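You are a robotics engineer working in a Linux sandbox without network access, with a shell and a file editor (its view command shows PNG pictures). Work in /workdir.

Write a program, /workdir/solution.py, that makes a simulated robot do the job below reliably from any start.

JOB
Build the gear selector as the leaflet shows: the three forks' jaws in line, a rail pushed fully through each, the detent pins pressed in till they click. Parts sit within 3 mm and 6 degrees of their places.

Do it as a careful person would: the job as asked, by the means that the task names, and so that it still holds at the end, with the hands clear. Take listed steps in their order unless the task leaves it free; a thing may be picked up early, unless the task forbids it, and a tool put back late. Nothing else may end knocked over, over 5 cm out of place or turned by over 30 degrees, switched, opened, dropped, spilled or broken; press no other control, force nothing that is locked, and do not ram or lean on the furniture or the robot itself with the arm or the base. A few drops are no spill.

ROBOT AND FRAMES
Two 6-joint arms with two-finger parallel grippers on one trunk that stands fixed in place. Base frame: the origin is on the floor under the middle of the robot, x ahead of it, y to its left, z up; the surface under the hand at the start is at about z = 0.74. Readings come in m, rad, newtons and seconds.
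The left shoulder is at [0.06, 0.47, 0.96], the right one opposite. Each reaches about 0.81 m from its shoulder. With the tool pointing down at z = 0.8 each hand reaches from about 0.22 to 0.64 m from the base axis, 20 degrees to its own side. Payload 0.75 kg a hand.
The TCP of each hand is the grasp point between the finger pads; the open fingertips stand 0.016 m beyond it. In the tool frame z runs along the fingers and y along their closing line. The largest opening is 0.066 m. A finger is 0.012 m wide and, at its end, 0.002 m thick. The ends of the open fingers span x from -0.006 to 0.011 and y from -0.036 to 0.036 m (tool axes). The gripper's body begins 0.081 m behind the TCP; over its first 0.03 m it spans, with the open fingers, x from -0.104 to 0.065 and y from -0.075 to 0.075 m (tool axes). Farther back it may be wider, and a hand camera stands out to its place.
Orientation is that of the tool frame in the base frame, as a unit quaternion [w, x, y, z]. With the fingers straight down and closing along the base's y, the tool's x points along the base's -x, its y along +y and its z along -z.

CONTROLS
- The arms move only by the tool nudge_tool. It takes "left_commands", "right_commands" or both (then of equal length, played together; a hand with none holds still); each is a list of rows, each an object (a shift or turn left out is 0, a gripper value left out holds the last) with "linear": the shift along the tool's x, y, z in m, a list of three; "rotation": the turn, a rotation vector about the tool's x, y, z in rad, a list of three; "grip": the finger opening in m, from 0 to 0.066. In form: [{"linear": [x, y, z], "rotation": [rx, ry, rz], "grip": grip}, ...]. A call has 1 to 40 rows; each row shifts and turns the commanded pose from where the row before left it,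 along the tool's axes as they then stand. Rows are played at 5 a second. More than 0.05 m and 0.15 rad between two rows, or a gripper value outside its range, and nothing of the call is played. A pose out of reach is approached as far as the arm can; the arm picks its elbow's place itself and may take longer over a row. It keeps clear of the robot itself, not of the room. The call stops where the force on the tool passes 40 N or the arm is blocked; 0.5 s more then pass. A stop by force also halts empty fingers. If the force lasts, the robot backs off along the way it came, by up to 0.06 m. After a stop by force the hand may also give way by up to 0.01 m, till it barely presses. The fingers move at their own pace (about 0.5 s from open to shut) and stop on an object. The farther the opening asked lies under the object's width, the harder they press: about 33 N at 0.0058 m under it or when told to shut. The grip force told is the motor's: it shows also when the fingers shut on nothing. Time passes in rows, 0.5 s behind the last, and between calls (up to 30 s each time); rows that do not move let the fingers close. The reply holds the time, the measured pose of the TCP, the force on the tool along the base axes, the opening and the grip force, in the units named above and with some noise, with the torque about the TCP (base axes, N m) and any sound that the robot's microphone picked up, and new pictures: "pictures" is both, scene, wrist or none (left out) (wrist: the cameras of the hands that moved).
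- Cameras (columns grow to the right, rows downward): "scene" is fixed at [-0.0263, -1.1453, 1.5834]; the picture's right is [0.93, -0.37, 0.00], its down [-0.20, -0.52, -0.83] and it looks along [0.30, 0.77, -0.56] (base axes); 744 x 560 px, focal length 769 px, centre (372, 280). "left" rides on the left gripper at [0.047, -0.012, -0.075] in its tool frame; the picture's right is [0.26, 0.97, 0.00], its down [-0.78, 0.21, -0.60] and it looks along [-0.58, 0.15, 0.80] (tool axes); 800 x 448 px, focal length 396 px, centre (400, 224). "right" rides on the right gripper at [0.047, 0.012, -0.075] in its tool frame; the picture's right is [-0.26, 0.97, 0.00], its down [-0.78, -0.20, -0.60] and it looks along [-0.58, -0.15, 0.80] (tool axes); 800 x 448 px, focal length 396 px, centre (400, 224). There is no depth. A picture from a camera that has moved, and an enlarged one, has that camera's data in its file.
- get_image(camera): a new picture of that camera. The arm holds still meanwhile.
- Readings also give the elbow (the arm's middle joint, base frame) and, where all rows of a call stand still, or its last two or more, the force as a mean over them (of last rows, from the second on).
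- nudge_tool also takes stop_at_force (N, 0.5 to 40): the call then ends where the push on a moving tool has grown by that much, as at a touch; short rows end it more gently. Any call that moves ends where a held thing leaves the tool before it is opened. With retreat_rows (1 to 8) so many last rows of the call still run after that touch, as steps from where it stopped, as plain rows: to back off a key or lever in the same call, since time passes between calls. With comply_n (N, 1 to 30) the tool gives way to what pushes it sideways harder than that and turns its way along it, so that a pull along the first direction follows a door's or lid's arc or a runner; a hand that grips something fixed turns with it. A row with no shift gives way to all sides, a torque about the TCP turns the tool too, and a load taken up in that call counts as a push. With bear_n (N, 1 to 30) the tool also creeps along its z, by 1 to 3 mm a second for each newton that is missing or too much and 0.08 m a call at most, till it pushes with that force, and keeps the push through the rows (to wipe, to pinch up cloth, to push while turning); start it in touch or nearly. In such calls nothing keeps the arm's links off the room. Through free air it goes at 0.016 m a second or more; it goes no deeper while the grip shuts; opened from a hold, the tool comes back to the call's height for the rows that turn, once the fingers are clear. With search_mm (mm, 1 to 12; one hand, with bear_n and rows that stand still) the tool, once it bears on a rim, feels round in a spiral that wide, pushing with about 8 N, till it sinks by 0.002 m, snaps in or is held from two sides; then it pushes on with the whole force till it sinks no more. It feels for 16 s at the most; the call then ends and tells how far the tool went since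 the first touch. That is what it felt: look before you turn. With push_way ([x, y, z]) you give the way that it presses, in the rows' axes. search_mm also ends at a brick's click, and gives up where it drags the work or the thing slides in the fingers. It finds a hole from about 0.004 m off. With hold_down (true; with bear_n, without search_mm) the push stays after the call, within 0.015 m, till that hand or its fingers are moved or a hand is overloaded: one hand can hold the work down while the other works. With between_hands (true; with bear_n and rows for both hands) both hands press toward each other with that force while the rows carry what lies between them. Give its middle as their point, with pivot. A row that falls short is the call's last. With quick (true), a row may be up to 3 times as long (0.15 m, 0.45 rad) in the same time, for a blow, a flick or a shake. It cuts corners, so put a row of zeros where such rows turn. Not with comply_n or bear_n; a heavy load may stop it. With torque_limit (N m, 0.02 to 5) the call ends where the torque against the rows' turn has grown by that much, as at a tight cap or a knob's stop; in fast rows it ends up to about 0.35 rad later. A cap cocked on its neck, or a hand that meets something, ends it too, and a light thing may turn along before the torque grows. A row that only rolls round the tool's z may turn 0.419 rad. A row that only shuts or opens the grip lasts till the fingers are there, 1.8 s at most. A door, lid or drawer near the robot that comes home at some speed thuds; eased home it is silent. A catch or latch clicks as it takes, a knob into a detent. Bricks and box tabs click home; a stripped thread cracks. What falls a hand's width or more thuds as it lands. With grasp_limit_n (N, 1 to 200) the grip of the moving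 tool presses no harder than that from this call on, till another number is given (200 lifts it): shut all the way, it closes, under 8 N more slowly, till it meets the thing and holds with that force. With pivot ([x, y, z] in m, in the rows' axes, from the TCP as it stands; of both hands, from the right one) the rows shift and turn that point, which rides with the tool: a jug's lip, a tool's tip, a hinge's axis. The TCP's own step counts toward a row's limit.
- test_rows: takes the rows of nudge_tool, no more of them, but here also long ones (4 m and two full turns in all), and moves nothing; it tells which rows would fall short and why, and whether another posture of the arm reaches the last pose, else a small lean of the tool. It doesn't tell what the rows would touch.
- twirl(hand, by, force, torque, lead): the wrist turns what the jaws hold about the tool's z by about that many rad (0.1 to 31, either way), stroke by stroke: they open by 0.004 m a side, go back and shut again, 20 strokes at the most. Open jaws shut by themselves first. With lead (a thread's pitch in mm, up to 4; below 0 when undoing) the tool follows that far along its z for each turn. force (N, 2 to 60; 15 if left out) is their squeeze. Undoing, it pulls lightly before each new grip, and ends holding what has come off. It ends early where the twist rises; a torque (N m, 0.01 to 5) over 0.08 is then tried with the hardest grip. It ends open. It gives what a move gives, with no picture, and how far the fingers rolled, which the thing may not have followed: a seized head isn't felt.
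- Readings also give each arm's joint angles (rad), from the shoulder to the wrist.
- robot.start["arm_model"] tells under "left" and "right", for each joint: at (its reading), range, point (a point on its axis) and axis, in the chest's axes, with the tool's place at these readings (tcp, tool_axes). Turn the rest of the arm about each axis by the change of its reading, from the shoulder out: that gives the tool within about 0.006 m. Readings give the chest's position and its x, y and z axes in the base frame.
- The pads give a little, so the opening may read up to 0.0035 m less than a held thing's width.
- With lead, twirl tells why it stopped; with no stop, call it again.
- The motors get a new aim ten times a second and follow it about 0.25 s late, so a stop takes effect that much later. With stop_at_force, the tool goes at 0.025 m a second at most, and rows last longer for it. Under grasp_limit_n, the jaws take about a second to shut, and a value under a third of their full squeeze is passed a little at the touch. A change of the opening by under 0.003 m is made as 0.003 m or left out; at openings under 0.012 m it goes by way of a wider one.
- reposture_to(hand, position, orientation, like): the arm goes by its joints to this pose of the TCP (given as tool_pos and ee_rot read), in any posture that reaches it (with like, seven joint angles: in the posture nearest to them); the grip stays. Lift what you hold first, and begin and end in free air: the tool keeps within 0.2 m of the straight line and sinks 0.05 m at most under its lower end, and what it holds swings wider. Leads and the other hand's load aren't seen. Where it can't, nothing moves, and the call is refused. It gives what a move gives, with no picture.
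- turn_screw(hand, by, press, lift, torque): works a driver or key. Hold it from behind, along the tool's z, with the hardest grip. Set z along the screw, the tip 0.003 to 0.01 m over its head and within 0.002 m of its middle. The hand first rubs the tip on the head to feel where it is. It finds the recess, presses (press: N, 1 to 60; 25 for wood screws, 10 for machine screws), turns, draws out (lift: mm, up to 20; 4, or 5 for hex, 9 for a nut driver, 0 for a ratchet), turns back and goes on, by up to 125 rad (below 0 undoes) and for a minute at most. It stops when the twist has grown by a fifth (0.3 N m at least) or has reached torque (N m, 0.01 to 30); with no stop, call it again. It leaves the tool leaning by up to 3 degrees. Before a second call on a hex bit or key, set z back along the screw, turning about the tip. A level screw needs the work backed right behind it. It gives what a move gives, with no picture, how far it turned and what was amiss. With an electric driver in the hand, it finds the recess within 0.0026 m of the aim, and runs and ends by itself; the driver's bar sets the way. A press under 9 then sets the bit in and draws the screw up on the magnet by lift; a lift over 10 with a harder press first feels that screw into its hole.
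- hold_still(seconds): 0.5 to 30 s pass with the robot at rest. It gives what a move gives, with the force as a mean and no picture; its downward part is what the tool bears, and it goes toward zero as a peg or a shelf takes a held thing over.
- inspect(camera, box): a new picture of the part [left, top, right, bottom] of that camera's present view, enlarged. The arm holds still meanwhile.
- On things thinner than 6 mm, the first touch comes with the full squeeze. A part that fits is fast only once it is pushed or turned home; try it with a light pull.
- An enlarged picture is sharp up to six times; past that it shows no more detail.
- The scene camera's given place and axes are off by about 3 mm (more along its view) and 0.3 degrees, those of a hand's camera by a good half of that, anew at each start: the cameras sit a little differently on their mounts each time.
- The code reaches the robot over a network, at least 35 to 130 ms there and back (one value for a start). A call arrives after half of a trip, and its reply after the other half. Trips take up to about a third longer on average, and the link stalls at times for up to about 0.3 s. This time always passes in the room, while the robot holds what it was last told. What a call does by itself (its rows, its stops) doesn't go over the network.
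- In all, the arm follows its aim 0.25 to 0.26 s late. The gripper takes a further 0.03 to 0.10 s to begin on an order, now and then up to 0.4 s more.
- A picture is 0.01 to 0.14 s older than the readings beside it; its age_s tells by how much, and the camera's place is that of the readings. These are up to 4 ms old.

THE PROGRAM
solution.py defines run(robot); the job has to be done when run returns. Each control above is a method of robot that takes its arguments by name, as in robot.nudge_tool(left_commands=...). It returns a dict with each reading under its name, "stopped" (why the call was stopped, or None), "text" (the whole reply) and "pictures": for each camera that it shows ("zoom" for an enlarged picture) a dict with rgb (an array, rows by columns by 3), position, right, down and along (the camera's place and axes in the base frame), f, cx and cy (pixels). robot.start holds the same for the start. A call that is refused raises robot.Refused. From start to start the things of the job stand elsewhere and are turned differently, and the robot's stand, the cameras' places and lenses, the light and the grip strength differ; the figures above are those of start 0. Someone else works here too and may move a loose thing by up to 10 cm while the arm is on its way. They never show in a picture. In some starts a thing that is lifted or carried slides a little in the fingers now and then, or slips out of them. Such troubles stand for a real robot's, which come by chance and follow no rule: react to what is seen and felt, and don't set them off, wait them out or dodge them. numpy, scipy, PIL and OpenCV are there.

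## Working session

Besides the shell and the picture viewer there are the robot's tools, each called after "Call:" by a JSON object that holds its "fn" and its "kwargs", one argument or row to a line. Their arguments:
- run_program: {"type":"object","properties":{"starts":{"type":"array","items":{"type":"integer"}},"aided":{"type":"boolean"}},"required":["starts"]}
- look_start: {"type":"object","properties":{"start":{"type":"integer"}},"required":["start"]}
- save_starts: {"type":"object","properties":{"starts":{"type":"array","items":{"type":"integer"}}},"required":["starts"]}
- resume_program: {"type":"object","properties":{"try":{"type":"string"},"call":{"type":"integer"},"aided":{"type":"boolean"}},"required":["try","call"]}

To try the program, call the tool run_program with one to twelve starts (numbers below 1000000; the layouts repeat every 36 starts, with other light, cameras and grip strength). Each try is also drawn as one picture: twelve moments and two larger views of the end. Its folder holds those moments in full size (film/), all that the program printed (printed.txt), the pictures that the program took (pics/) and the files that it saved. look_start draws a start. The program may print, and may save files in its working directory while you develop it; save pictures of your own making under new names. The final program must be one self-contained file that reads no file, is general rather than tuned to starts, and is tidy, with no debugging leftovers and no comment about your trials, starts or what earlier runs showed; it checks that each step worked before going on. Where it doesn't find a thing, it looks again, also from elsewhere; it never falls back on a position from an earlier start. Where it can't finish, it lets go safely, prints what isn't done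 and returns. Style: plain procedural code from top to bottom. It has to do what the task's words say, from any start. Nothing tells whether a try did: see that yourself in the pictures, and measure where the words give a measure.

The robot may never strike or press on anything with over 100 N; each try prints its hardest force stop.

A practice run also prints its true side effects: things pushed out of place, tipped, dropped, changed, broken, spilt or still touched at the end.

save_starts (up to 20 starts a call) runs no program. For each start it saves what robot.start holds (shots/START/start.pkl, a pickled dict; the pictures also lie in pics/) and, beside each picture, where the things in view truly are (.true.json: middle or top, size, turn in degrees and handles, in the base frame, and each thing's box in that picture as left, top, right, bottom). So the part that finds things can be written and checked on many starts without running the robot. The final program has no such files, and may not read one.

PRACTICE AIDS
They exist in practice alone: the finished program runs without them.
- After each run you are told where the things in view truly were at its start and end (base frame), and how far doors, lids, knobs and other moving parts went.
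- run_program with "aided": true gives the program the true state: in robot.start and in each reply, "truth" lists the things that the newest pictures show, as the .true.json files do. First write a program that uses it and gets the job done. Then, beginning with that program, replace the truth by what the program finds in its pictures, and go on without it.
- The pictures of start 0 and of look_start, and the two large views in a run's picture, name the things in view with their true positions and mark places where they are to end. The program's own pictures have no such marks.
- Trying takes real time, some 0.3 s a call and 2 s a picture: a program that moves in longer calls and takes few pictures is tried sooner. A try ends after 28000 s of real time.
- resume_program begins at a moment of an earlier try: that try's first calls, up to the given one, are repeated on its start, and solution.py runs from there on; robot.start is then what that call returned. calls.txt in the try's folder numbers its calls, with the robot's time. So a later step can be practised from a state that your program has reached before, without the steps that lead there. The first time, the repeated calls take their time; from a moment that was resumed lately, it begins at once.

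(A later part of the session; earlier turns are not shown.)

View /workdir/tmp/m1.png

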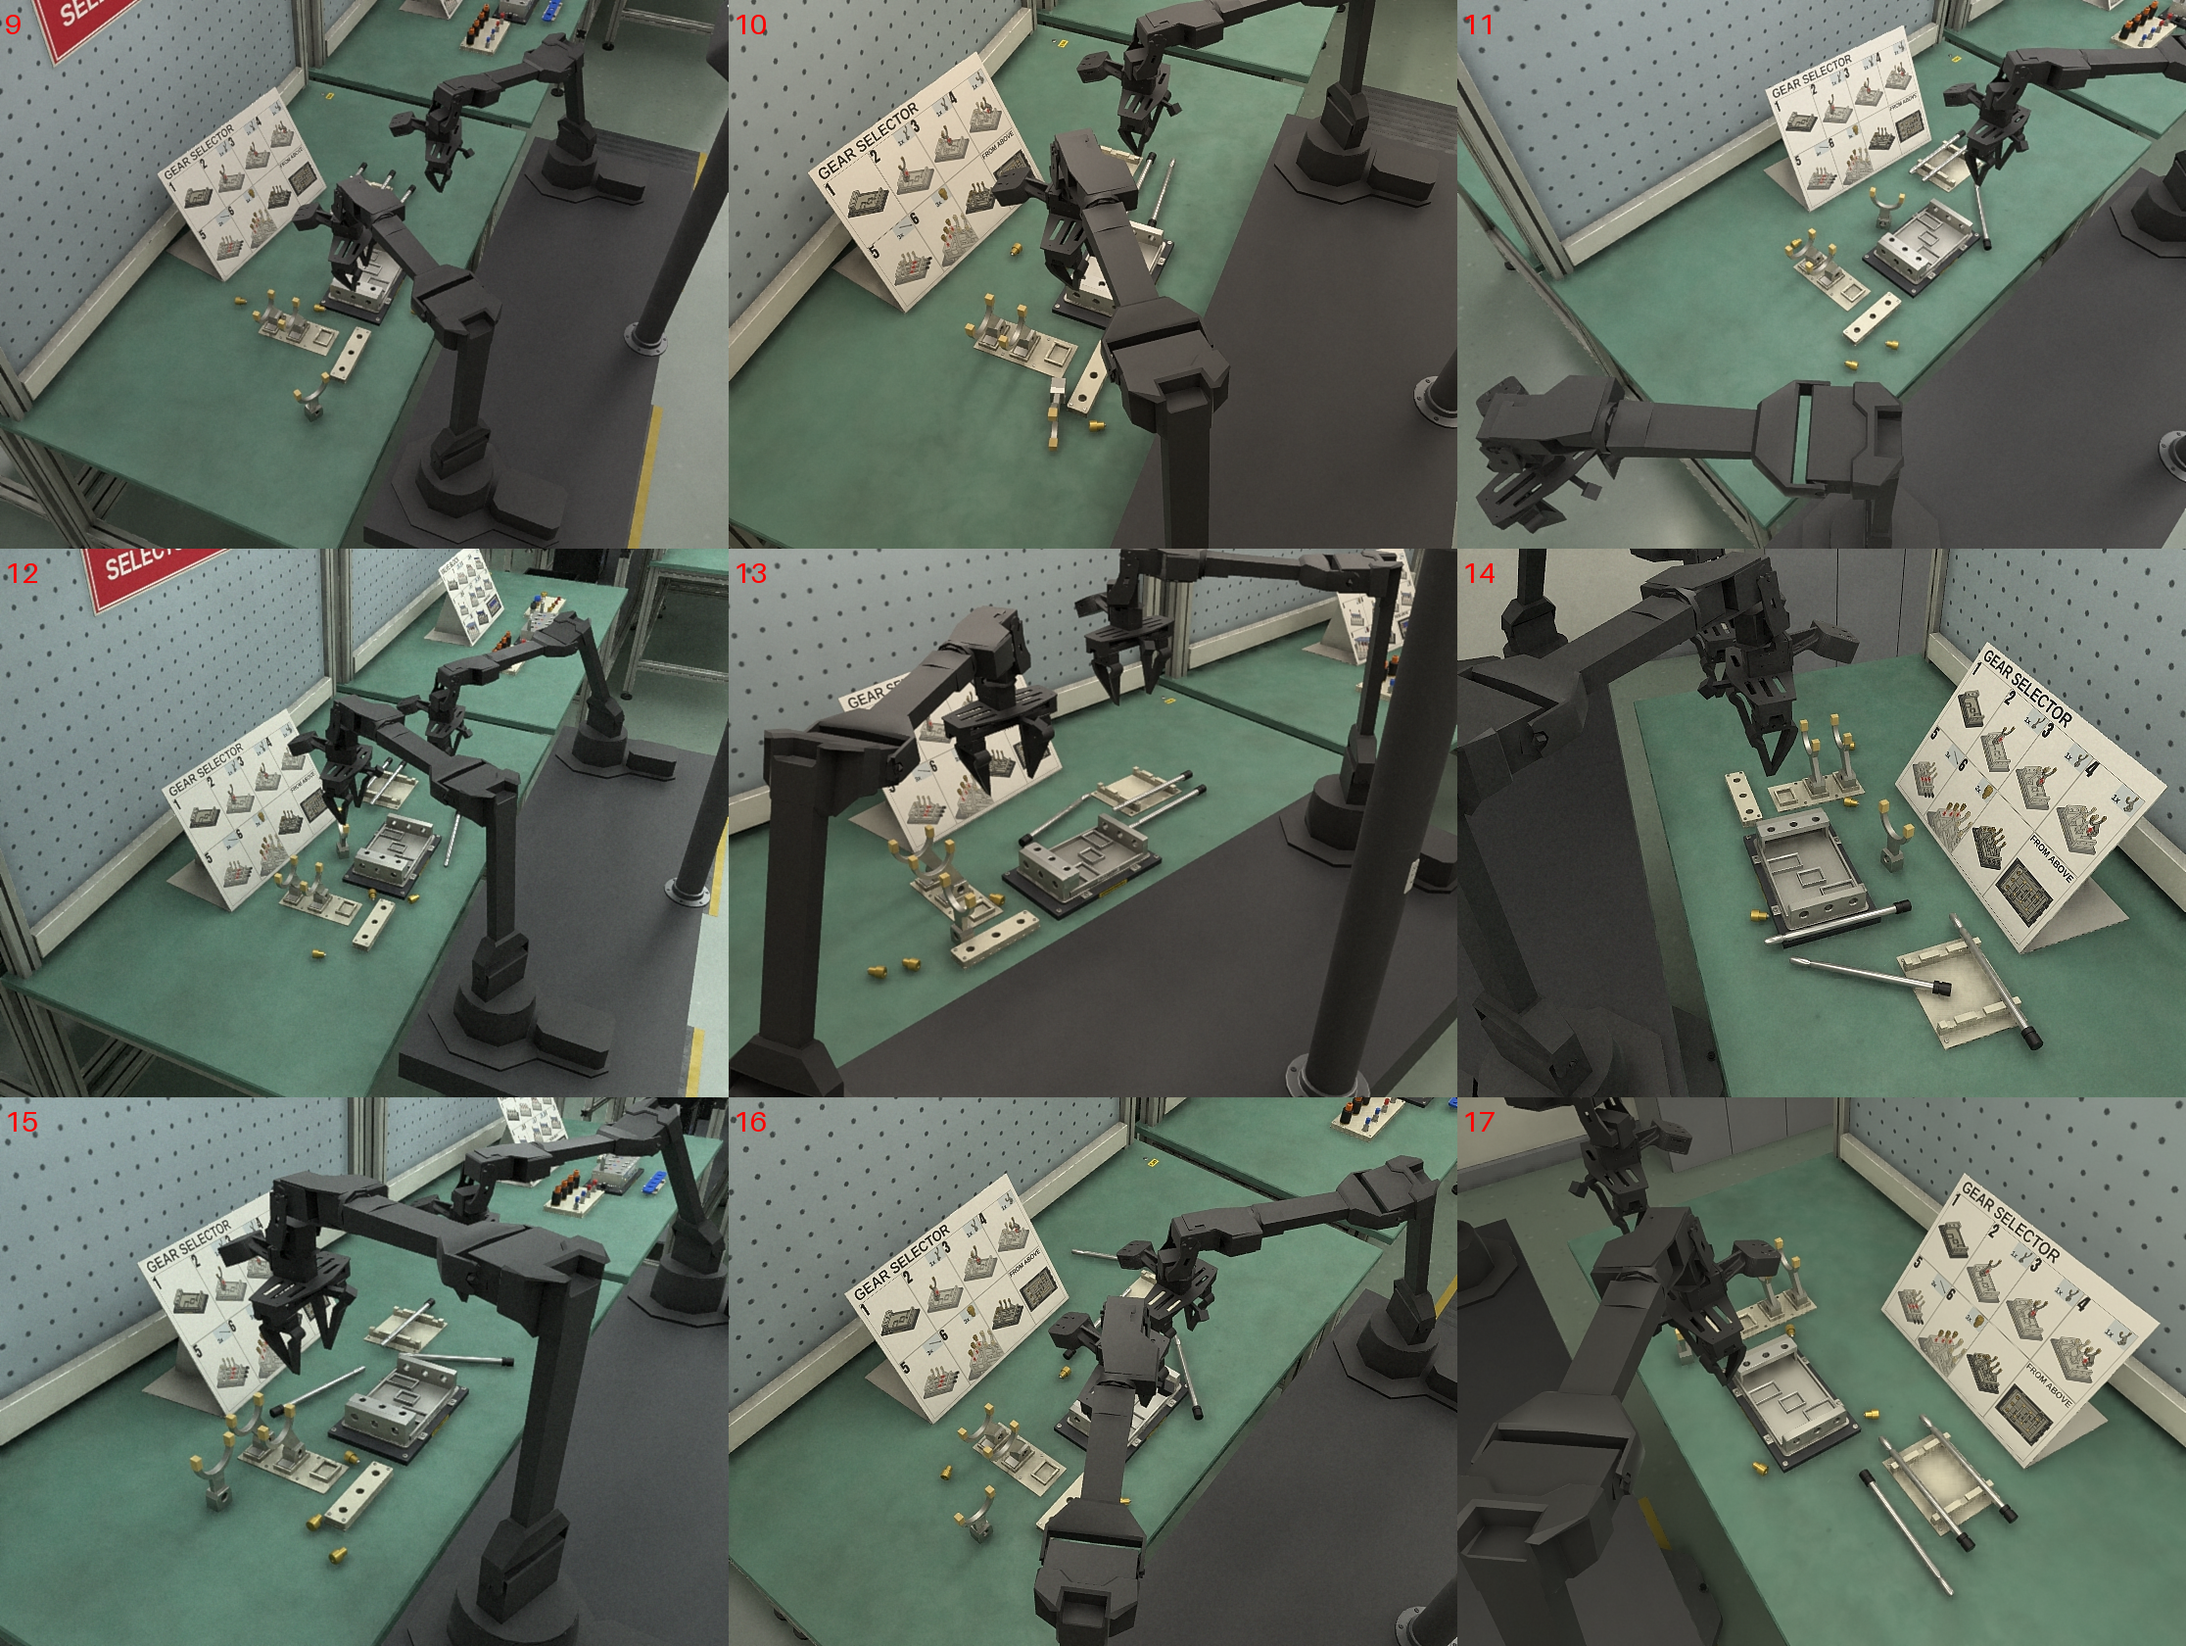

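```bash
cd /workdir; cat > solution.py <<'E'
def run(robot):
    for box in [(370,70,620,345),(410,80,520,200),(500,110,620,260),(365,160,480,290),(440,215,560,335),(200,245,370,390),(230,160,340,270),(330,330,590,520),(335,225,395,315)]:
        r=robot.inspect(camera='scene',box=list(box))
        p=r['pictures']['zoom']
        print(box,p['rgb'].shape,p['f'],p['cx'],p['cy'],r['t'] if 't' in r else None)
    print(r.keys()); print(r['text']); print(r.get('truth'))
E
```

```text
(no output)
```

Call:
{"fn": "run_program", "kwargs": {
  "starts": [1],
  "aided": true
}}

```text
start 1: the program ran to its end; ended at 1 s after 9 calls; force stops 0; side effects: none; picture: runs/004_start1/film.png
truly, at the start (base frame, m): cranked fork middle [0.505, 0.325, 0.799], turned 0.0 degrees; straight fork middle [0.558, 0.081, 0.795], turned -163.0 degrees; cranked fork middle [0.565, 0.325, 0.799], turned 0.0 degrees; shift rail middle [0.46, -0.239, 0.747], turned 115.0 degrees; shift rail middle [0.55, -0.181, 0.762], turned -90.0 degrees; shift rail middle [0.615, -0.241, 0.747], turned 88.0 degrees; detent pin middle [0.513, 0.186, 0.749], turned 140.0 degrees; detent pin middle [0.286, 0.214, 0.749], turned 96.0 degrees; detent pin middle [0.409, 0.301, 0.749], turned 78.0 degrees
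truly, at the end (base frame, m): cranked fork middle [0.505, 0.325, 0.799], turned 0.0 degrees; straight fork middle [0.558, 0.081, 0.795], turned -163.0 degrees; cranked fork middle [0.565, 0.325, 0.799], turned 0.0 degrees; shift rail middle [0.46, -0.239, 0.747], turned 115.0 degrees; shift rail middle [0.55, -0.181, 0.762], turned -90.0 degrees; shift rail middle [0.615, -0.241, 0.747], turned 88.0 degrees; detent pin middle [0.513, 0.186, 0.749], turned 140.0 degrees; detent pin middle [0.286, 0.214, 0.749], turned 96.0 degrees; detent pin middle [0.409, 0.301, 0.749], turned 78.0 degrees
(370, 70, 620, 345) (560, 744, 3) 1438.1 121.5 427.6 None
(410, 80, 520, 200) (560, 744, 3) 3295.7 -62.0 933.3 None
(500, 110, 620, 260) (560, 744, 3) 2636.6 -329.9 634.7 None
(365, 160, 480, 290) (560, 744, 3) 3042.2 154.5 516.9 None
(440, 215, 560, 335) (560, 744, 3) 3295.7 -225.3 303.3 None
(200, 245, 370, 390) (560, 744, 3) 2727.5 708.0 135.2 None
(230, 160, 340, 270) (560, 744, 3) 3595.3 814.9 610.9 None
(330, 330, 590, 520) (560, 744, 3) 2020.9 120.2 -134.9 None
(335, 225, 395, 315) (560, 744, 3) 4394.3 415.6 342.2 None
dict_keys(['stopped', 'text', '6.22 times; it has an f, cx and cy of its own', 'truth', 'pictures'])
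6.22 times; it has an f, cx and cy of its own
[{'name': 'cranked fork', 'centre': [0.505, 0.325, 0.799], 'size': [0.024, 0.093, 0.11], 'yaw': 0.0, 'tilt': 0, 'foot_top_z': [0.744, 0.854]}, {'name': 'straight fork', 'centre': [0.558, 0.081, 0.795], 'size': [0.024, 0.078, 0.11], 'yaw': -163.0, 'tilt': 0, 'foot_top_z': [0.74, 0.85]}, {'name': 'cranked fork', 'centre': [0.565, 0.325, 0.799], 'size': [0.024, 0.093, 0.11], 'yaw': 0.0, 'tilt': 0, 'foot_top_z': [0.744, 0.854]}, {'name': 'shift rail', 'centre': [0.46, -0.239, 0.747], 'size': [0.225, 0.018, 0.018], 'yaw': 115.0, 'tilt': 1, 'foot_top_z': [0.737, 0.758]}, {'name': 'shift rail', 'centre': [0.55, -0.181, 0.762], 'size': [0.225, 0.018, 0.018], 'yaw': -90.0, 'tilt': 0, 'foot_top_z': [0.753, 0.771]}, {'name': 'shift rail', 'centre': [0.615, -0.241, 0.747], 'size': [0.225, 0.018, 0.018], 'yaw': 88.0, 'tilt': 1, 'foot_top_z': [0.737, 0.758]}, {'name': 'detent pin', 'centre': [0.513, 0.186, 0.749], 'size': [0.018, 0.018, 0.028], 'yaw': 140.0, 'tilt': 90, 'foot_top_z': [0.74, 0.758]}, {'name': 'detent pin', 'centre': [0.286, 0.214, 0.749], 'size': [0.018, 0.018, 0.028], 'yaw': 96.0, 'tilt': 90, 'foot_top_z': [0.74, 0.758]}, {'name': 'detent pin', 'centre': [0.409, 0.301, 0.749], 'size': [0.018, 0.018, 0.028], 'yaw': 78.0, 'tilt': 90, 'foot_top_z': [0.74, 0.758]}]
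```

```bash
cd /workdir; ls runs/004_start1 runs/004_start1/pics; python3 -c "
from PIL import Image
import glob
fs=sorted(glob.glob('runs/004_start1/pics/*zoom*.png'))
print(fs)
M=Image.new('RGB',(744*2,560*2))
for i,f in enumerate(fs[1:5]): M.paste(Image.open(f),(744*(i%2),560*(i//2)))
M.save('tmp/a.png')
M=Image.new('RGB',(744*2,560*2))
for i,f in enumerate(fs[5:9]): M.paste(Image.open(f),(744*(i%2),560*(i//2)))
M.save('tmp/b.png')
"
```

```text
runs/004_start1:
calls.txt
film
film.png
pics
printed.txt
solution.py

runs/004_start1/pics:
000_left.json
000_left.png
000_right.json
000_right.png
000_scene.json
000_scene.png
001_zoom.json
001_zoom.png
002_zoom.json
002_zoom.png
003_zoom.json
003_zoom.png
004_zoom.json
004_zoom.png
005_zoom.json
005_zoom.png
006_zoom.json
006_zoom.png
007_zoom.json
007_zoom.png
008_zoom.json
008_zoom.png
009_zoom.json
009_zoom.png
['runs/004_start1/pics/001_zoom.png', 'runs/004_start1/pics/002_zoom.png', 'runs/004_start1/pics/003_zoom.png', 'runs/004_start1/pics/004_zoom.png', 'runs/004_start1/pics/005_zoom.png', 'runs/004_start1/pics/006_zoom.png', 'runs/004_start1/pics/007_zoom.png', 'runs/004_start1/pics/008_zoom.png', 'runs/004_start1/pics/009_zoom.png']
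```

View /workdir/tmp/a.png

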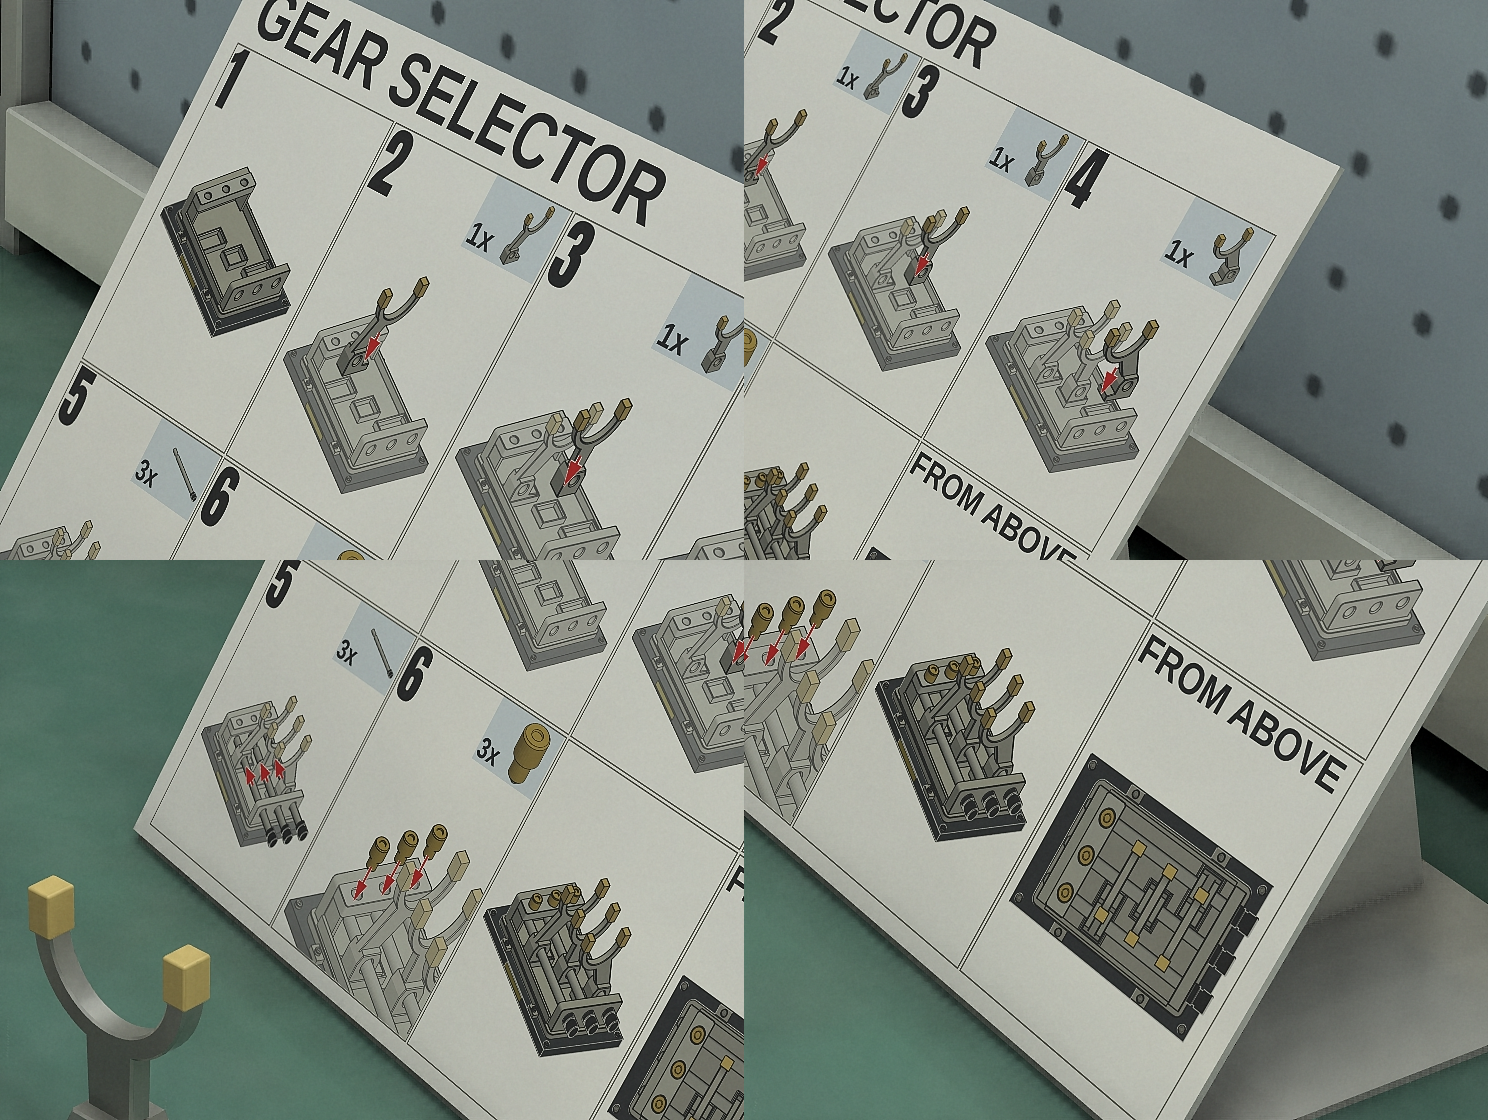

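View /workdir/tmp/b.png

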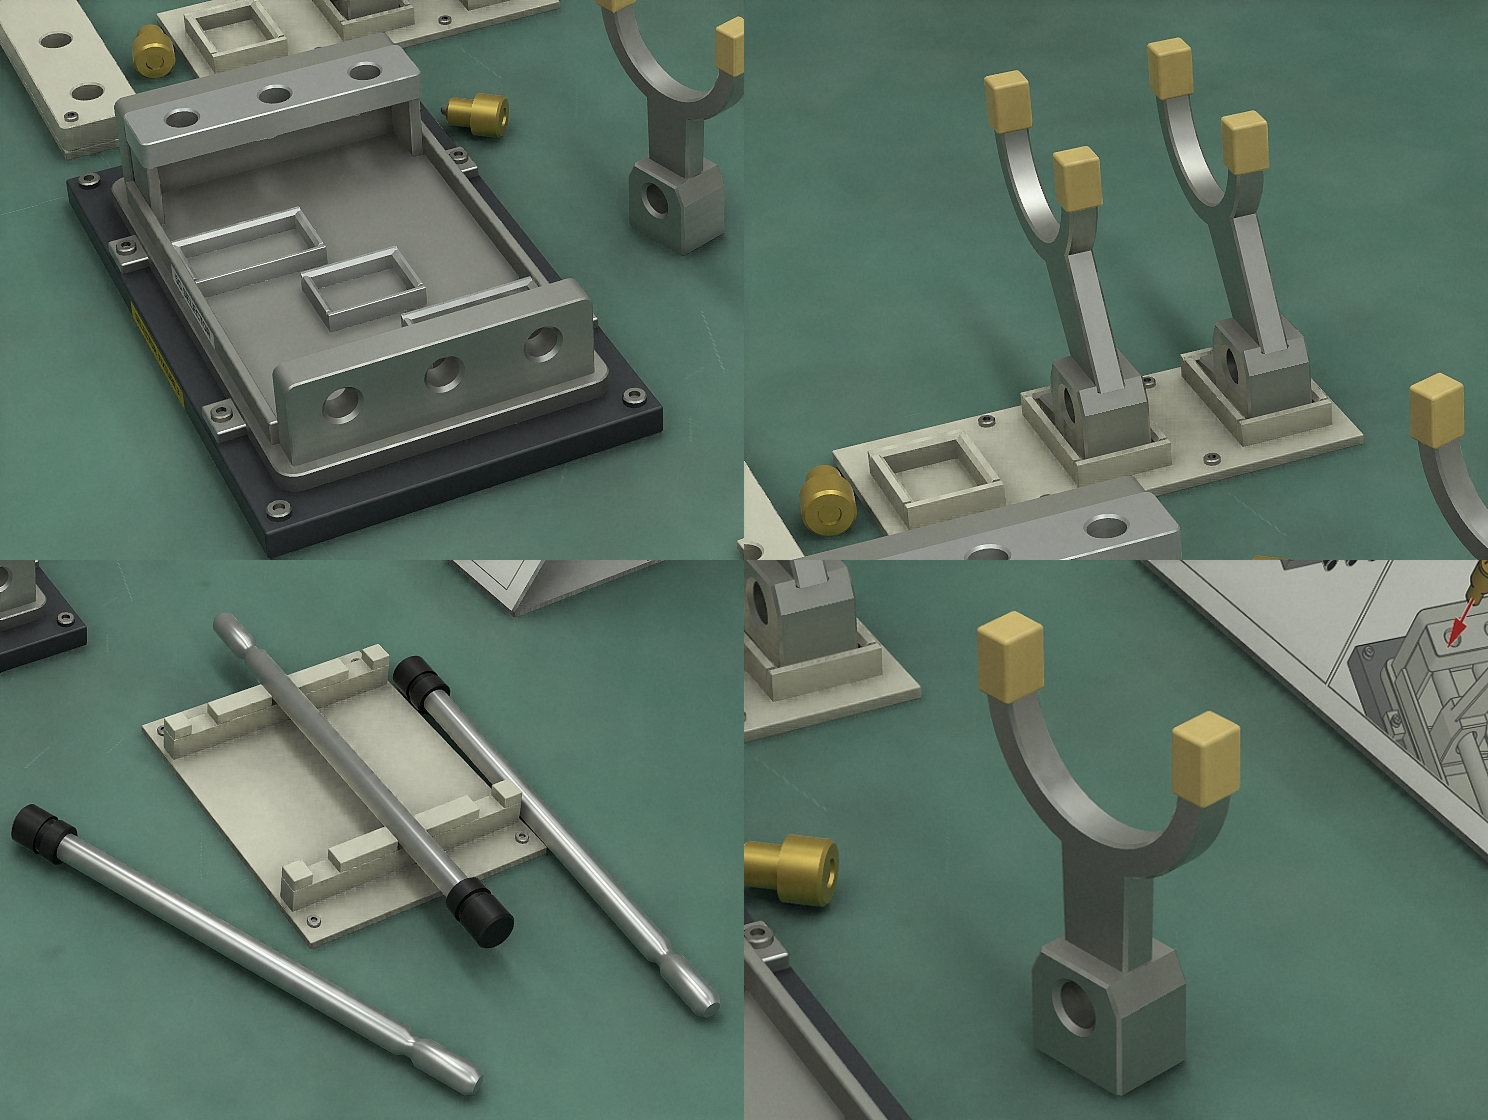

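```bash
cd /workdir; cat > solution.py <<'E'
import pickle, numpy as np, time, os
def run(robot):
    log=[]
    def go(tag,rows,**k):
        r=robot.nudge_tool(left_commands=rows,**k)
        log.append((tag,rows,{a:b for a,b in r.items() if a!='pictures'}))
        print(tag,r['t'],r['left_tool_pos'],r['left_ee_rot'],r['left_joint angles'],r['left_ft_force'],r['stopped'])
        return r
    print(os.getcwd(),os.cpu_count())
    for i in range(3): r=go('zero',[{}])
    print(r['text'])
    r=go('down',[{'linear':[0,0,0.03]}]*3)
    for i in range(2): r=go('zero',[{}])
    for ax in range(3):
        for sg in (1,-1):
            for i in range(8):
                v=[0,0,0]; v[ax]=sg*0.001
                go(f'step{ax}{sg}',[{'linear':v}])
    for ax in range(3):
        for sg in (1,-1):
            v=[0,0,0]; v[ax]=sg*0.02
            go(f'big{ax}{sg}',[{'linear':v}]*2)
            go('zero',[{}])
    r=robot.test_rows(left_commands=[{'linear':[0,0,0.1]}]); print(r)
    r=robot.test_rows(left_commands=[{'linear':[-0.6,0,0.1]}]); print(r)
    pickle.dump(log,open('log.pkl','wb'))
E
```

```text
(no output)
```

Call:
{"fn": "run_program", "kwargs": {
  "starts": [1]
}}

```text
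start 1: the program ran to its end; ended at 52 s after 68 calls; force stops 0; side effects: none; picture: runs/005_start1/film.png
truly, at the start (base frame, m): cranked fork middle [0.505, 0.325, 0.799], turned 0.0 degrees; straight fork middle [0.558, 0.081, 0.795], turned -163.0 degrees; cranked fork middle [0.565, 0.325, 0.799], turned 0.0 degrees; shift rail middle [0.46, -0.239, 0.747], turned 115.0 degrees; shift rail middle [0.55, -0.181, 0.762], turned -90.0 degrees; shift rail middle [0.615, -0.241, 0.747], turned 88.0 degrees; detent pin middle [0.513, 0.186, 0.749], turned 140.0 degrees; detent pin middle [0.286, 0.214, 0.749], turned 96.0 degrees; detent pin middle [0.409, 0.301, 0.749], turned 78.0 degrees
truly, at the end (base frame, m): cranked fork middle [0.505, 0.325, 0.799], turned 0.0 degrees; straight fork middle [0.558, 0.081, 0.795], turned -163.0 degrees; cranked fork middle [0.565, 0.325, 0.799], turned 0.0 degrees; shift rail middle [0.46, -0.239, 0.747], turned 115.0 degrees; shift rail middle [0.55, -0.181, 0.762], turned -90.0 degrees; shift rail middle [0.615, -0.241, 0.747], turned 88.0 degrees; detent pin middle [0.513, 0.186, 0.749], turned 140.0 degrees; detent pin middle [0.286, 0.214, 0.749], turned 96.0 degrees; detent pin middle [0.409, 0.301, 0.749], turned 78.0 degrees
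, 0.0, 1.0, 0.002] [0.597, 0.038, 0.0, 1.93, -0.003, 1.173, 0.597] [-1.7, 1.6, -0.7] None
step2-1 39.8 [0.3473, 0.2754, 0.9413] [-0.001, 0.0, 1.0, 0.002] [0.597, 0.038, 0.0, 1.93, -0.003, 1.176, 0.597] [-3.2, 2.0, -1.8] None
step2-1 40.6 [0.3464, 0.2763, 0.9415] [-0.003, -0.001, 1.0, 0.004] [0.597, 0.038, 0.0, 1.93, -0.003, 1.183, 0.597] [-4.0, 2.2, -3.8] None
step2-1 41.3 [0.346, 0.2766, 0.9418] [-0.004, -0.001, 1.0, 0.004] [0.597, 0.038, 0.0, 1.929, -0.003, 1.187, 0.597] [-3.2, 2.6, -3.4] None
big01 42.3 [0.3094, 0.2742, 0.9391] [-0.01, -0.001, 1.0, 0.01] [0.667, -0.035, 0.0, 2.03, -0.002, 1.175, 0.668] [7.2, -3.8, 0.0] None
zero 43.0 [0.3084, 0.2743, 0.939] [-0.01, 0.0, 1.0, 0.01] [0.668, -0.037, 0.0, 2.032, -0.002, 1.175, 0.668] [6.4, -4.3, 0.0] None
big0-1 44.0 [0.3451, 0.2741, 0.9446] [0.001, 0.0, 1.0, 0.002] [0.604, 0.03, 0.0, 1.93, -0.003, 1.183, 0.604] [-6.1, 3.3, -2.3] None
zero 44.8 [0.3459, 0.274, 0.9446] [0.001, 0.0, 1.0, 0.002] [0.602, 0.031, 0.0, 1.927, -0.003, 1.183, 0.604] [-4.9, 3.5, -1.8] None
big11 45.7 [0.3479, 0.3122, 0.9387] [-0.011, 0.0, 1.0, 0.008] [0.503, 0.0, 0.0, 1.988, -0.003, 1.182, 0.504] [6.1, -4.1, 0.6] None
zero 46.5 [0.348, 0.3128, 0.9386] [-0.011, 0.0, 1.0, 0.008] [0.503, 0.0, 0.0, 1.99, -0.003, 1.182, 0.503] [6.3, -4.3, 0.0] None
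big1-1 47.4 [0.3481, 0.2793, 0.9451] [0.001, 0.0, 1.0, 0.002] [0.586, 0.028, 0.0, 1.93, -0.003, 1.185, 0.586] [-5.4, 3.4, -0.9] None
zero 48.2 [0.3482, 0.2788, 0.9452] [0.001, 0.0, 1.0, 0.002] [0.588, 0.03, 0.0, 1.929, -0.003, 1.185, 0.588] [-4.8, 4.0, -1.6] None
big21 49.1 [0.3498, 0.2774, 0.9105] [0.002, 0.0, 1.0, 0.0] [0.588, 0.082, 0.0, 1.988, -0.003, 1.068, 0.588] [0.9, 0.7, 3.2] None
zero 49.9 [0.3497, 0.2771, 0.9099] [0.002, 0.0, 1.0, 0.0] [0.588, 0.082, 0.0, 1.99, -0.003, 1.065, 0.59] [1.5, -1.0, 3.1] None
big2-1 50.8 [0.3471, 0.2783, 0.9325] [-0.013, 0.0, 1.0, 0.01] [0.59, 0.065, 0.0, 1.93, -0.003, 1.182, 0.592] [1.2, 0.2, -5.1] None
zero 51.6 [0.3474, 0.2781, 0.9336] [-0.013, 0.0, 1.0, 0.01] [0.59, 0.063, 0.0, 1.929, -0.003, 1.185, 0.592] [0.7, 0.8, -5.0] None
{'stopped': None, 'text': 'every row is in reach', 'every row is in reach': '', 'pictures': {}}
{'stopped': None, 'text': 'left hand would fall short: row 1 (row 1: the arm is stretched; short by 0.34 m and 0.0 rad; no clear posture reaches the last pose from here)', 'left hand would fall short': 'row 1 (row 1: the arm is stretched; short by 0.34 m and 0.0 rad; no clear posture reaches the last pose from here)', 'pictures': {}}
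```

```bash
cd /workdir; ls runs/*; head -5 runs/005*/calls.txt
```

```text
runs/002_start1:
pics

runs/004_start1:
calls.txt
film
film.png
pics
printed.txt
solution.py

runs/005_start1:
calls.txt
film
film.png
log.pkl
pics
printed.txt
solution.py
1 0.8 s nudge_tool
2 1.5 s nudge_tool
3 2.3 s nudge_tool
4 3.4 s nudge_tool
5 4.2 s nudge_tool
```

```bash
cd /workdir; head -85 runs/005*/printed.txt | cut -c1-170
```

```text
/workdir/runs/005_start1 2
zero 0.8 [0.3481, 0.2746, 1.0335] [-0.004, 0.0, 1.0, 0.004] [0.597, -0.028, 0.0, 1.693, -0.002, 1.485, 0.595] [-0.6, 0.8, -0.5] None
zero 1.5 [0.3481, 0.2745, 1.0335] [-0.004, 0.0, 1.0, 0.004] [0.597, -0.028, 0.0, 1.693, -0.002, 1.485, 0.595] [-0.8, 0.7, -0.7] None
zero 2.3 [0.3481, 0.2745, 1.0336] [-0.004, 0.0, 1.0, 0.004] [0.597, -0.028, 0.0, 1.693, -0.002, 1.485, 0.595] [-0.5, 0.3, -1.0] None
t: 2.3
left_tool_pos: [0.3481, 0.2745, 1.0336]
left_ee_rot: [-0.004, 0.0, 1.0, 0.004]
left_ft_force: [-0.5, 0.3, -1.0]
left_mean force: [-1.02, 0.94, -0.57]
left_torque: [-0.09, 0.02, 0.0]
left_opening: 0.0659
left_gripper_force: 0.0
left_joint angles: [0.597, -0.028, 0.0, 1.693, -0.002, 1.485, 0.595]
left_elbow: [0.1031, 0.4412, 1.262]
right_tool_pos: [0.2889, -0.0244, 1.0598]
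right_ee_rot: [-0.004, -0.001, 1.0, -0.007]
right_ft_force: [1.6, 4.8, 2.7]
right_mean force: [1.78, 4.25, 2.8]
right_torque: [-0.13, 0.08, 0.02]
right_opening: 0.0659
right_gripper_force: 0.0
right_joint angles: [1.096, 0.585, 0.0, 0.707, 0.0, 1.864, 1.094]
right_elbow: [0.159, -0.278, 1.1772]
left joints allow a turn about the tool's z of: [3.665, -2.443]
chest position: [0.0001, 0.0002, 0.9602]
chest axes: [[1.0, 0.0, 0.0], [0.0, 1.0, 0.0], [0.0, 0.0, 1.0]]
down 3.4 [0.3471, 0.275, 0.9487] [0.002, -0.001, 1.0, 0.0] [0.597, 0.026, 0.0, 1.92, -0.002, 1.192, 0.599] [1.0, -0.1, 3.4] None
zero 4.2 [0.347, 0.2748, 0.9476] [0.002, -0.001, 1.0, 0.0] [0.597, 0.026, 0.0, 1.923, -0.002, 1.189, 0.599] [0.2, -0.6, 3.4] None
zero 5.0 [0.3469, 0.2748, 0.9474] [0.002, -0.001, 1.0, 0.0] [0.597, 0.028, 0.0, 1.923, -0.002, 1.189, 0.599] [0.2, 0.1, 3.4] None
step01 5.7 [0.3468, 0.2749, 0.9472] [0.002, -0.001, 1.0, 0.0] [0.597, 0.028, 0.0, 1.923, -0.002, 1.189, 0.599] [0.0, 1.0, 3.2] None
step01 6.5 [0.3466, 0.2751, 0.9467] [0.001, -0.001, 1.0, 0.0] [0.599, 0.028, 0.0, 1.925, -0.002, 1.189, 0.599] [1.2, -1.0, 3.0] None
step01 7.2 [0.3463, 0.275, 0.9465] [0.001, -0.001, 1.0, 0.0] [0.599, 0.028, 0.0, 1.925, -0.002, 1.189, 0.6] [0.7, -0.2, 2.2] None
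step01 8.0 [0.3461, 0.275, 0.9464] [0.001, -0.001, 1.0, 0.001] [0.599, 0.028, 0.0, 1.925, -0.002, 1.189, 0.6] [1.9, -0.8, 2.3] None
step01 8.7 [0.3444, 0.2746, 0.9455] [-0.001, -0.001, 1.0, 0.002] [0.602, 0.028, 0.0, 1.929, -0.002, 1.189, 0.604] [2.6, -1.5, 3.0] None
step01 9.5 [0.3437, 0.2747, 0.9447] [-0.002, 0.0, 1.0, 0.003] [0.604, 0.028, 0.0, 1.932, -0.002, 1.189, 0.606] [3.5, -0.9, 1.2] None
step01 10.2 [0.3429, 0.2745, 0.9446] [-0.002, 0.0, 1.0, 0.003] [0.606, 0.028, 0.0, 1.934, -0.002, 1.189, 0.606] [2.6, -2.0, 2.1] None
step01 11.0 [0.3418, 0.2746, 0.9435] [-0.003, 0.0, 1.0, 0.003] [0.607, 0.028, 0.0, 1.937, -0.002, 1.189, 0.607] [3.7, -2.9, -0.4] None
step0-1 11.7 [0.3417, 0.2747, 0.9434] [-0.003, 0.0, 1.0, 0.003] [0.607, 0.028, 0.0, 1.937, -0.002, 1.189, 0.607] [2.6, -1.5, -0.4] None
step0-1 12.6 [0.3416, 0.2748, 0.9433] [-0.003, 0.0, 1.0, 0.003] [0.607, 0.028, 0.0, 1.937, -0.002, 1.189, 0.607] [1.5, -0.7, 0.3] None
step0-1 13.4 [0.3416, 0.2748, 0.9433] [-0.003, 0.0, 1.0, 0.003] [0.607, 0.028, 0.0, 1.937, -0.002, 1.187, 0.607] [0.9, -0.1, 0.3] None
step0-1 14.1 [0.3417, 0.275, 0.9433] [-0.003, 0.0, 1.0, 0.003] [0.607, 0.028, 0.0, 1.937, -0.002, 1.187, 0.607] [-2.1, 0.5, -0.4] None
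step0-1 14.9 [0.3419, 0.2752, 0.9435] [-0.003, 0.0, 1.0, 0.003] [0.606, 0.028, 0.0, 1.937, -0.002, 1.187, 0.606] [-3.3, 2.8, -1.8] None
step0-1 15.6 [0.343, 0.2748, 0.9442] [-0.003, 0.0, 1.0, 0.003] [0.604, 0.028, 0.0, 1.934, -0.002, 1.189, 0.606] [-4.6, 3.3, -1.3] None
step0-1 16.4 [0.3436, 0.2753, 0.9448] [-0.002, 0.0, 1.0, 0.003] [0.602, 0.028, 0.0, 1.932, -0.002, 1.189, 0.604] [-5.0, 2.6, -2.5] None
step0-1 17.1 [0.3455, 0.2753, 0.9462] [0.0, -0.001, 1.0, 0.002] [0.6, 0.028, 0.0, 1.927, -0.002, 1.189, 0.6] [-5.2, 4.1, -1.5] None
step11 17.9 [0.3459, 0.2755, 0.9463] [0.0, -0.001, 1.0, 0.001] [0.599, 0.028, 0.0, 1.925, -0.002, 1.189, 0.6] [-4.8, 2.2, -0.1] None
step11 18.7 [0.3462, 0.2755, 0.9462] [0.0, -0.001, 1.0, 0.001] [0.599, 0.028, 0.0, 1.925, -0.002, 1.189, 0.599] [-3.7, 2.6, -0.2] None
step11 19.4 [0.3471, 0.2765, 0.9462] [0.0, -0.001, 1.0, 0.001] [0.593, 0.028, 0.0, 1.925, -0.002, 1.189, 0.595] [-3.5, 1.3, 0.2] None
step11 20.2 [0.3479, 0.2776, 0.9461] [0.0, 0.0, 1.0, 0.001] [0.592, 0.03, 0.0, 1.925, -0.002, 1.189, 0.592] [-3.0, 0.9, 0.6] None
step11 20.9 [0.3482, 0.2782, 0.9462] [0.0, 0.0, 1.0, 0.002] [0.588, 0.03, 0.0, 1.925, -0.002, 1.189, 0.588] [0.7, -1.2, 0.7] None
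step11 21.7 [0.3482, 0.2783, 0.9461] [0.0, 0.0, 1.0, 0.002] [0.588, 0.03, 0.0, 1.925, -0.002, 1.189, 0.588] [-0.7, -0.7, 1.1] None
step11 22.4 [0.3486, 0.2793, 0.9459] [0.0, 0.0, 1.0, 0.002] [0.585, 0.03, 0.0, 1.925, -0.002, 1.189, 0.585] [0.6, -1.9, 1.9] None
step11 23.2 [0.3487, 0.2804, 0.9457] [-0.001, 0.0, 1.0, 0.002] [0.583, 0.03, 0.0, 1.927, -0.002, 1.189, 0.583] [2.0, -1.6, 2.9] None
step1-1 24.0 [0.3486, 0.2805, 0.9455] [-0.001, 0.0, 1.0, 0.002] [0.583, 0.03, 0.0, 1.927, -0.002, 1.189, 0.583] [0.7, 0.0, 1.7] None
step1-1 24.7 [0.3485, 0.2805, 0.9455] [-0.001, 0.0, 1.0, 0.003] [0.583, 0.03, 0.0, 1.929, -0.002, 1.189, 0.583] [0.7, 0.4, 0.1] None
step1-1 25.5 [0.3479, 0.2795, 0.9452] [-0.001, 0.0, 1.0, 0.003] [0.586, 0.03, 0.0, 1.929, -0.002, 1.189, 0.586] [-1.1, 1.8, -0.2] None
step1-1 26.2 [0.3479, 0.2794, 0.9452] [-0.001, 0.0, 1.0, 0.003] [0.586, 0.03, 0.0, 1.929, -0.002, 1.189, 0.586] [-1.3, 1.5, 0.3] None
step1-1 27.0 [0.3477, 0.2787, 0.9453] [-0.001, 0.0, 1.0, 0.003] [0.588, 0.03, 0.0, 1.927, -0.002, 1.189, 0.588] [-3.4, 3.1, -2.3] None
step1-1 27.7 [0.3472, 0.2779, 0.9454] [-0.001, 0.0, 1.0, 0.003] [0.59, 0.03, 0.0, 1.927, -0.002, 1.189, 0.592] [-3.3, 2.5, -1.0] None
step1-1 28.5 [0.3471, 0.2772, 0.9455] [-0.001, 0.0, 1.0, 0.002] [0.592, 0.03, 0.0, 1.925, -0.002, 1.19, 0.593] [-5.7, 3.2, 0.0] None
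step1-1 29.2 [0.3469, 0.2764, 0.9455] [-0.001, -0.001, 1.0, 0.002] [0.595, 0.031, 0.0, 1.925, -0.002, 1.19, 0.595] [-5.0, 3.2, -1.0] None
step21 30.0 [0.3467, 0.2759, 0.9455] [-0.001, -0.001, 1.0, 0.002] [0.597, 0.031, 0.0, 1.925, -0.002, 1.19, 0.597] [-2.8, 1.8, 1.1] None
step21 30.8 [0.3472, 0.2757, 0.9454] [0.001, -0.001, 1.0, 0.001] [0.597, 0.031, 0.0, 1.925, -0.002, 1.185, 0.597] [0.2, 0.8, 1.5] None
step21 31.5 [0.3478, 0.2753, 0.9448] [0.002, -0.001, 1.0, 0.001] [0.597, 0.033, 0.0, 1.925, -0.002, 1.182, 0.597] [-0.7, 0.3, 2.1] None
step21 32.3 [0.3481, 0.2751, 0.9446] [0.003, -0.001, 1.0, 0.0] [0.597, 0.033, 0.0, 1.925, -0.002, 1.18, 0.597] [1.1, -0.1, 2.8] None
step21 33.0 [0.3481, 0.2751, 0.9443] [0.002, -0.001, 1.0, 0.0] [0.597, 0.033, 0.0, 1.925, -0.002, 1.18, 0.597] [-0.9, -0.5, 2.5] None
step21 33.8 [0.3485, 0.2748, 0.9436] [0.003, -0.001, 1.0, 0.0] [0.597, 0.037, 0.0, 1.927, -0.002, 1.175, 0.597] [0.6, -0.2, 4.0] None
step21 34.5 [0.3483, 0.2749, 0.9426] [0.003, -0.001, 1.0, 0.0] [0.597, 0.037, 0.0, 1.93, -0.002, 1.173, 0.597] [1.2, 0.0, 3.3] None
step21 35.3 [0.3482, 0.2749, 0.9415] [0.003, -0.001, 1.0, 0.0] [0.597, 0.038, 0.0, 1.93, -0.002, 1.169, 0.597] [0.3, -0.1, 3.4] None
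step2-1 36.0 [0.3482, 0.275, 0.9413] [0.003, -0.001, 1.0, 0.0] [0.597, 0.038, 0.0, 1.93, -0.002, 1.169, 0.597] [0.9, 0.1, 2.8] None
step2-1 36.8 [0.3481, 0.275, 0.9412] [0.003, -0.001, 1.0, 0.0] [0.597, 0.038, 0.0, 1.93, -0.003, 1.169, 0.597] [-1.8, 1.4, 0.9] None
step2-1 37.6 [0.348, 0.2751, 0.9412] [0.002, -0.001, 1.0, 0.001] [0.597, 0.038, 0.0, 1.93, -0.003, 1.171, 0.597] [-1.3, 1.6, -0.8] None
step2-1 38.3 [0.3477, 0.2751, 0.9412] [0.001, -0.001, 1.0, 0.001] [0.597, 0.038, 0.0, 1.93, -0.003, 1.173, 0.597] [-2.9, 2.5, -0.3] None
step2-1 39.1 [0.3477, 0.2751, 0.9412] [0.001, 0.0, 1.0, 0.002] [0.597, 0.038, 0.0, 1.93, -0.003, 1.173, 0.597] [-1.7, 1.6, -0.7] None
step2-1 39.8 [0.3473, 0.2754, 0.9413] [-0.001, 0.0, 1.0, 0.002] [0.597, 0.038, 0.0, 1.93, -0.003, 1.176, 0.597] [-3.2, 2.0, -1.8] None
step2-1 40.6 [0.3464, 0.2763, 0.9415] [-0.003, -0.001, 1.0, 0.004] [0.597, 0.038, 0.0, 1.93, -0.003, 1.183, 0.597] [-4.0, 2.2, -3.8] None
step2-1 41.3 [0.346, 0.2766, 0.9418] [-0.004, -0.001, 1.0, 0.004] [0.597, 0.038, 0.0, 1.929, -0.003, 1.187, 0.597] [-3.2, 2.6, -3.4] None
big01 42.3 [0.3094, 0.2742, 0.9391] [-0.01, -0.001, 1.0, 0.01] [0.667, -0.035, 0.0, 2.03, -0.002, 1.175, 0.668] [7.2, -3.8, 0.0] None
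zero 43.0 [0.3084, 0.2743, 0.939] [-0.01, 0.0, 1.0, 0.01] [0.668, -0.037, 0.0, 2.032, -0.002, 1.175, 0.668] [6.4, -4.3, 0.0] None
big0-1 44.0 [0.3451, 0.2741, 0.9446] [0.001, 0.0, 1.0, 0.002] [0.604, 0.03, 0.0, 1.93, -0.003, 1.183, 0.604] [-6.1, 3.3, -2.3] None
zero 44.8 [0.3459, 0.274, 0.9446] [0.001, 0.0, 1.0, 0.002] [0.602, 0.031, 0.0, 1.927, -0.003, 1.183, 0.604] [-4.9, 3.5, -1.8] None
big11 45.7 [0.3479, 0.3122, 0.9387] [-0.011, 0.0, 1.0, 0.008] [0.503, 0.0, 0.0, 1.988, -0.003, 1.182, 0.504] [6.1, -4.1, 0.6] None
zero 46.5 [0.348, 0.3128, 0.9386] [-0.011, 0.0, 1.0, 0.008] [0.503, 0.0, 0.0, 1.99, -0.003, 1.182, 0.503] [6.3, -4.3, 0.0] None
big1-1 47.4 [0.3481, 0.2793, 0.9451] [0.001, 0.0, 1.0, 0.002] [0.586, 0.028, 0.0, 1.93, -0.003, 1.185, 0.586] [-5.4, 3.4, -0.9] None
zero 48.2 [0.3482, 0.2788, 0.9452] [0.001, 0.0, 1.0, 0.002] [0.588, 0.03, 0.0, 1.929, -0.003, 1.185, 0.588] [-4.8, 4.0, -1.6] None
```

```bash
cd /workdir; mkdir -p dev; cat > dev/lib0.py <<'E'
import numpy as np, pickle
from scipy.spatial.transform import Rotation as Rot
def quatR(q): return Rot.from_quat([q[1],q[2],q[3],q[0]]).as_matrix()
def rv(v): return Rot.from_rotvec(v).as_matrix()
def logR(R): return Rot.from_matrix(R).as_rotvec()
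DOWN=np.diag([-1.,1,-1])
def toolR(yaw,pitch=0,roll=0):
    # pitch>0: fingers point towards tool -x (outwards)
    return rv([0,0,np.radians(yaw)])@DOWN@rv([0,-np.radians(pitch),0])@rv([np.radians(roll),0,0])
class Dev:
    def __init__(s,robot):
        s.r=robot; s.last=robot.start; s.log=[]
        s.cmd={h:(np.array(robot.start[h+'_tool_pos']),quatR(robot.start[h+'_ee_rot'])) for h in('left','right')}
    def rows(s,h,p,R,grip=None,step=0.04,astep=0.12):
        p0,R0=s.cmd[h]; p=np.array(p,float); w=logR(R0.T@R)
        n=int(max(1,np.ceil(np.linalg.norm(p-p0)/step),np.ceil(np.linalg.norm(w)/astep)))
        out=[];Rc=R0
        for i in range(n):
            row={'linear':list(Rc.T@(p-p0)/n),'rotation':list(w/n)}
            if grip is not None: row['grip']=grip
            out.append(row); Rc=Rc@rv(w/n)
        s.cmd[h]=(p,R)
        return out
    def go(s,h,p,R,grip=None,tag='',hold=1,step=0.04,**k):
        rows=s.rows(h,p,R,grip,step)+[{}]*hold
        while len(rows)>40:
            s.r.nudge_tool(**{h+'_commands':rows[:40]}); rows=rows[40:]
        r=s.r.nudge_tool(**{h+'_commands':rows},**k); s.last=r
        s.log.append(dict(tag=tag,hand=h,cmd=s.cmd[h],reply=r))
        if r['stopped']: print('STOP',tag,r['stopped'])
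        return r
    def zoom(s,cam,box,tag=''):
        r=s.r.inspect(camera=cam,box=[int(b) for b in box]); s.log.append(dict(tag=tag,hand=cam,reply=r,state={k:v for k,v in s.last.items() if k!='pictures'})); return r
    def image(s,cam,tag=''):
        r=s.r.get_image(camera=cam); s.log.append(dict(tag=tag,hand=cam,reply=r,state={k:v for k,v in s.last.items() if k!='pictures'})); return r
    def save(s): pickle.dump(dict(start=s.r.start,log=s.log),open('log.pkl','wb'))
def proj(p,X):
    X=np.asarray(X,float)-p['position']; z=X@p['along']
    return np.stack([p['cx']+p['f']*(X@p['right'])/z,p['cy']+p['f']*(X@p['down'])/z],-1)
def boxof(p,c,half):
    P=np.array([[a,b,d] for a in(-1,1) for b in(-1,1) for d in(-1,1)])*half+c
    u=proj(p,P); h,w=p['rgb'].shape[:2]
    return [max(0,u[:,0].min()),max(0,u[:,1].min()),min(w,u[:,0].max()),min(h,u[:,1].max())]
E
cat > solution.py <<'E'
import sys; sys.path.insert(0,'/workdir/dev')
from lib0 import *
def run(robot):
    d=Dev(robot)
    T=robot.start['truth']
    cf=min([t['centre'] for t in T if t['name']=='cranked fork'])
    H=np.array([cf[0]-0.085,cf[1]-0.225,0.76])
    sc=robot.start['pictures']['scene']
    d.go('left',[0.25,0.42,1.12],toolR(0)); d.go('right',[0.25,-0.42,1.12],toolR(0))
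    d.image('scene','scene')
    d.zoom('scene',boxof(sc,H,[0.08,0.115,0.02]),'housing')
    d.zoom('scene',boxof(sc,H+[0,0.06,0.01],[0.06,0.04,0.02]),'housingL')
    d.zoom('scene',boxof(sc,H+[0,-0.06,0.01],[0.06,0.04,0.02]),'housingR')
    d.zoom('scene',boxof(sc,np.array(cf)+[0,0,0],[0.09,0.04,0.055]),'forks')
    for t in T:
        if t['name']=='straight fork': d.zoom('scene',boxof(sc,np.array(t['centre']),[0.035,0.035,0.055]),'straight')
        if t['name']=='detent pin': d.zoom('scene',boxof(sc,np.array(t['centre']),[0.02,0.02,0.02]),'pin')
    d.save()
E
```

```text
(no output)
```

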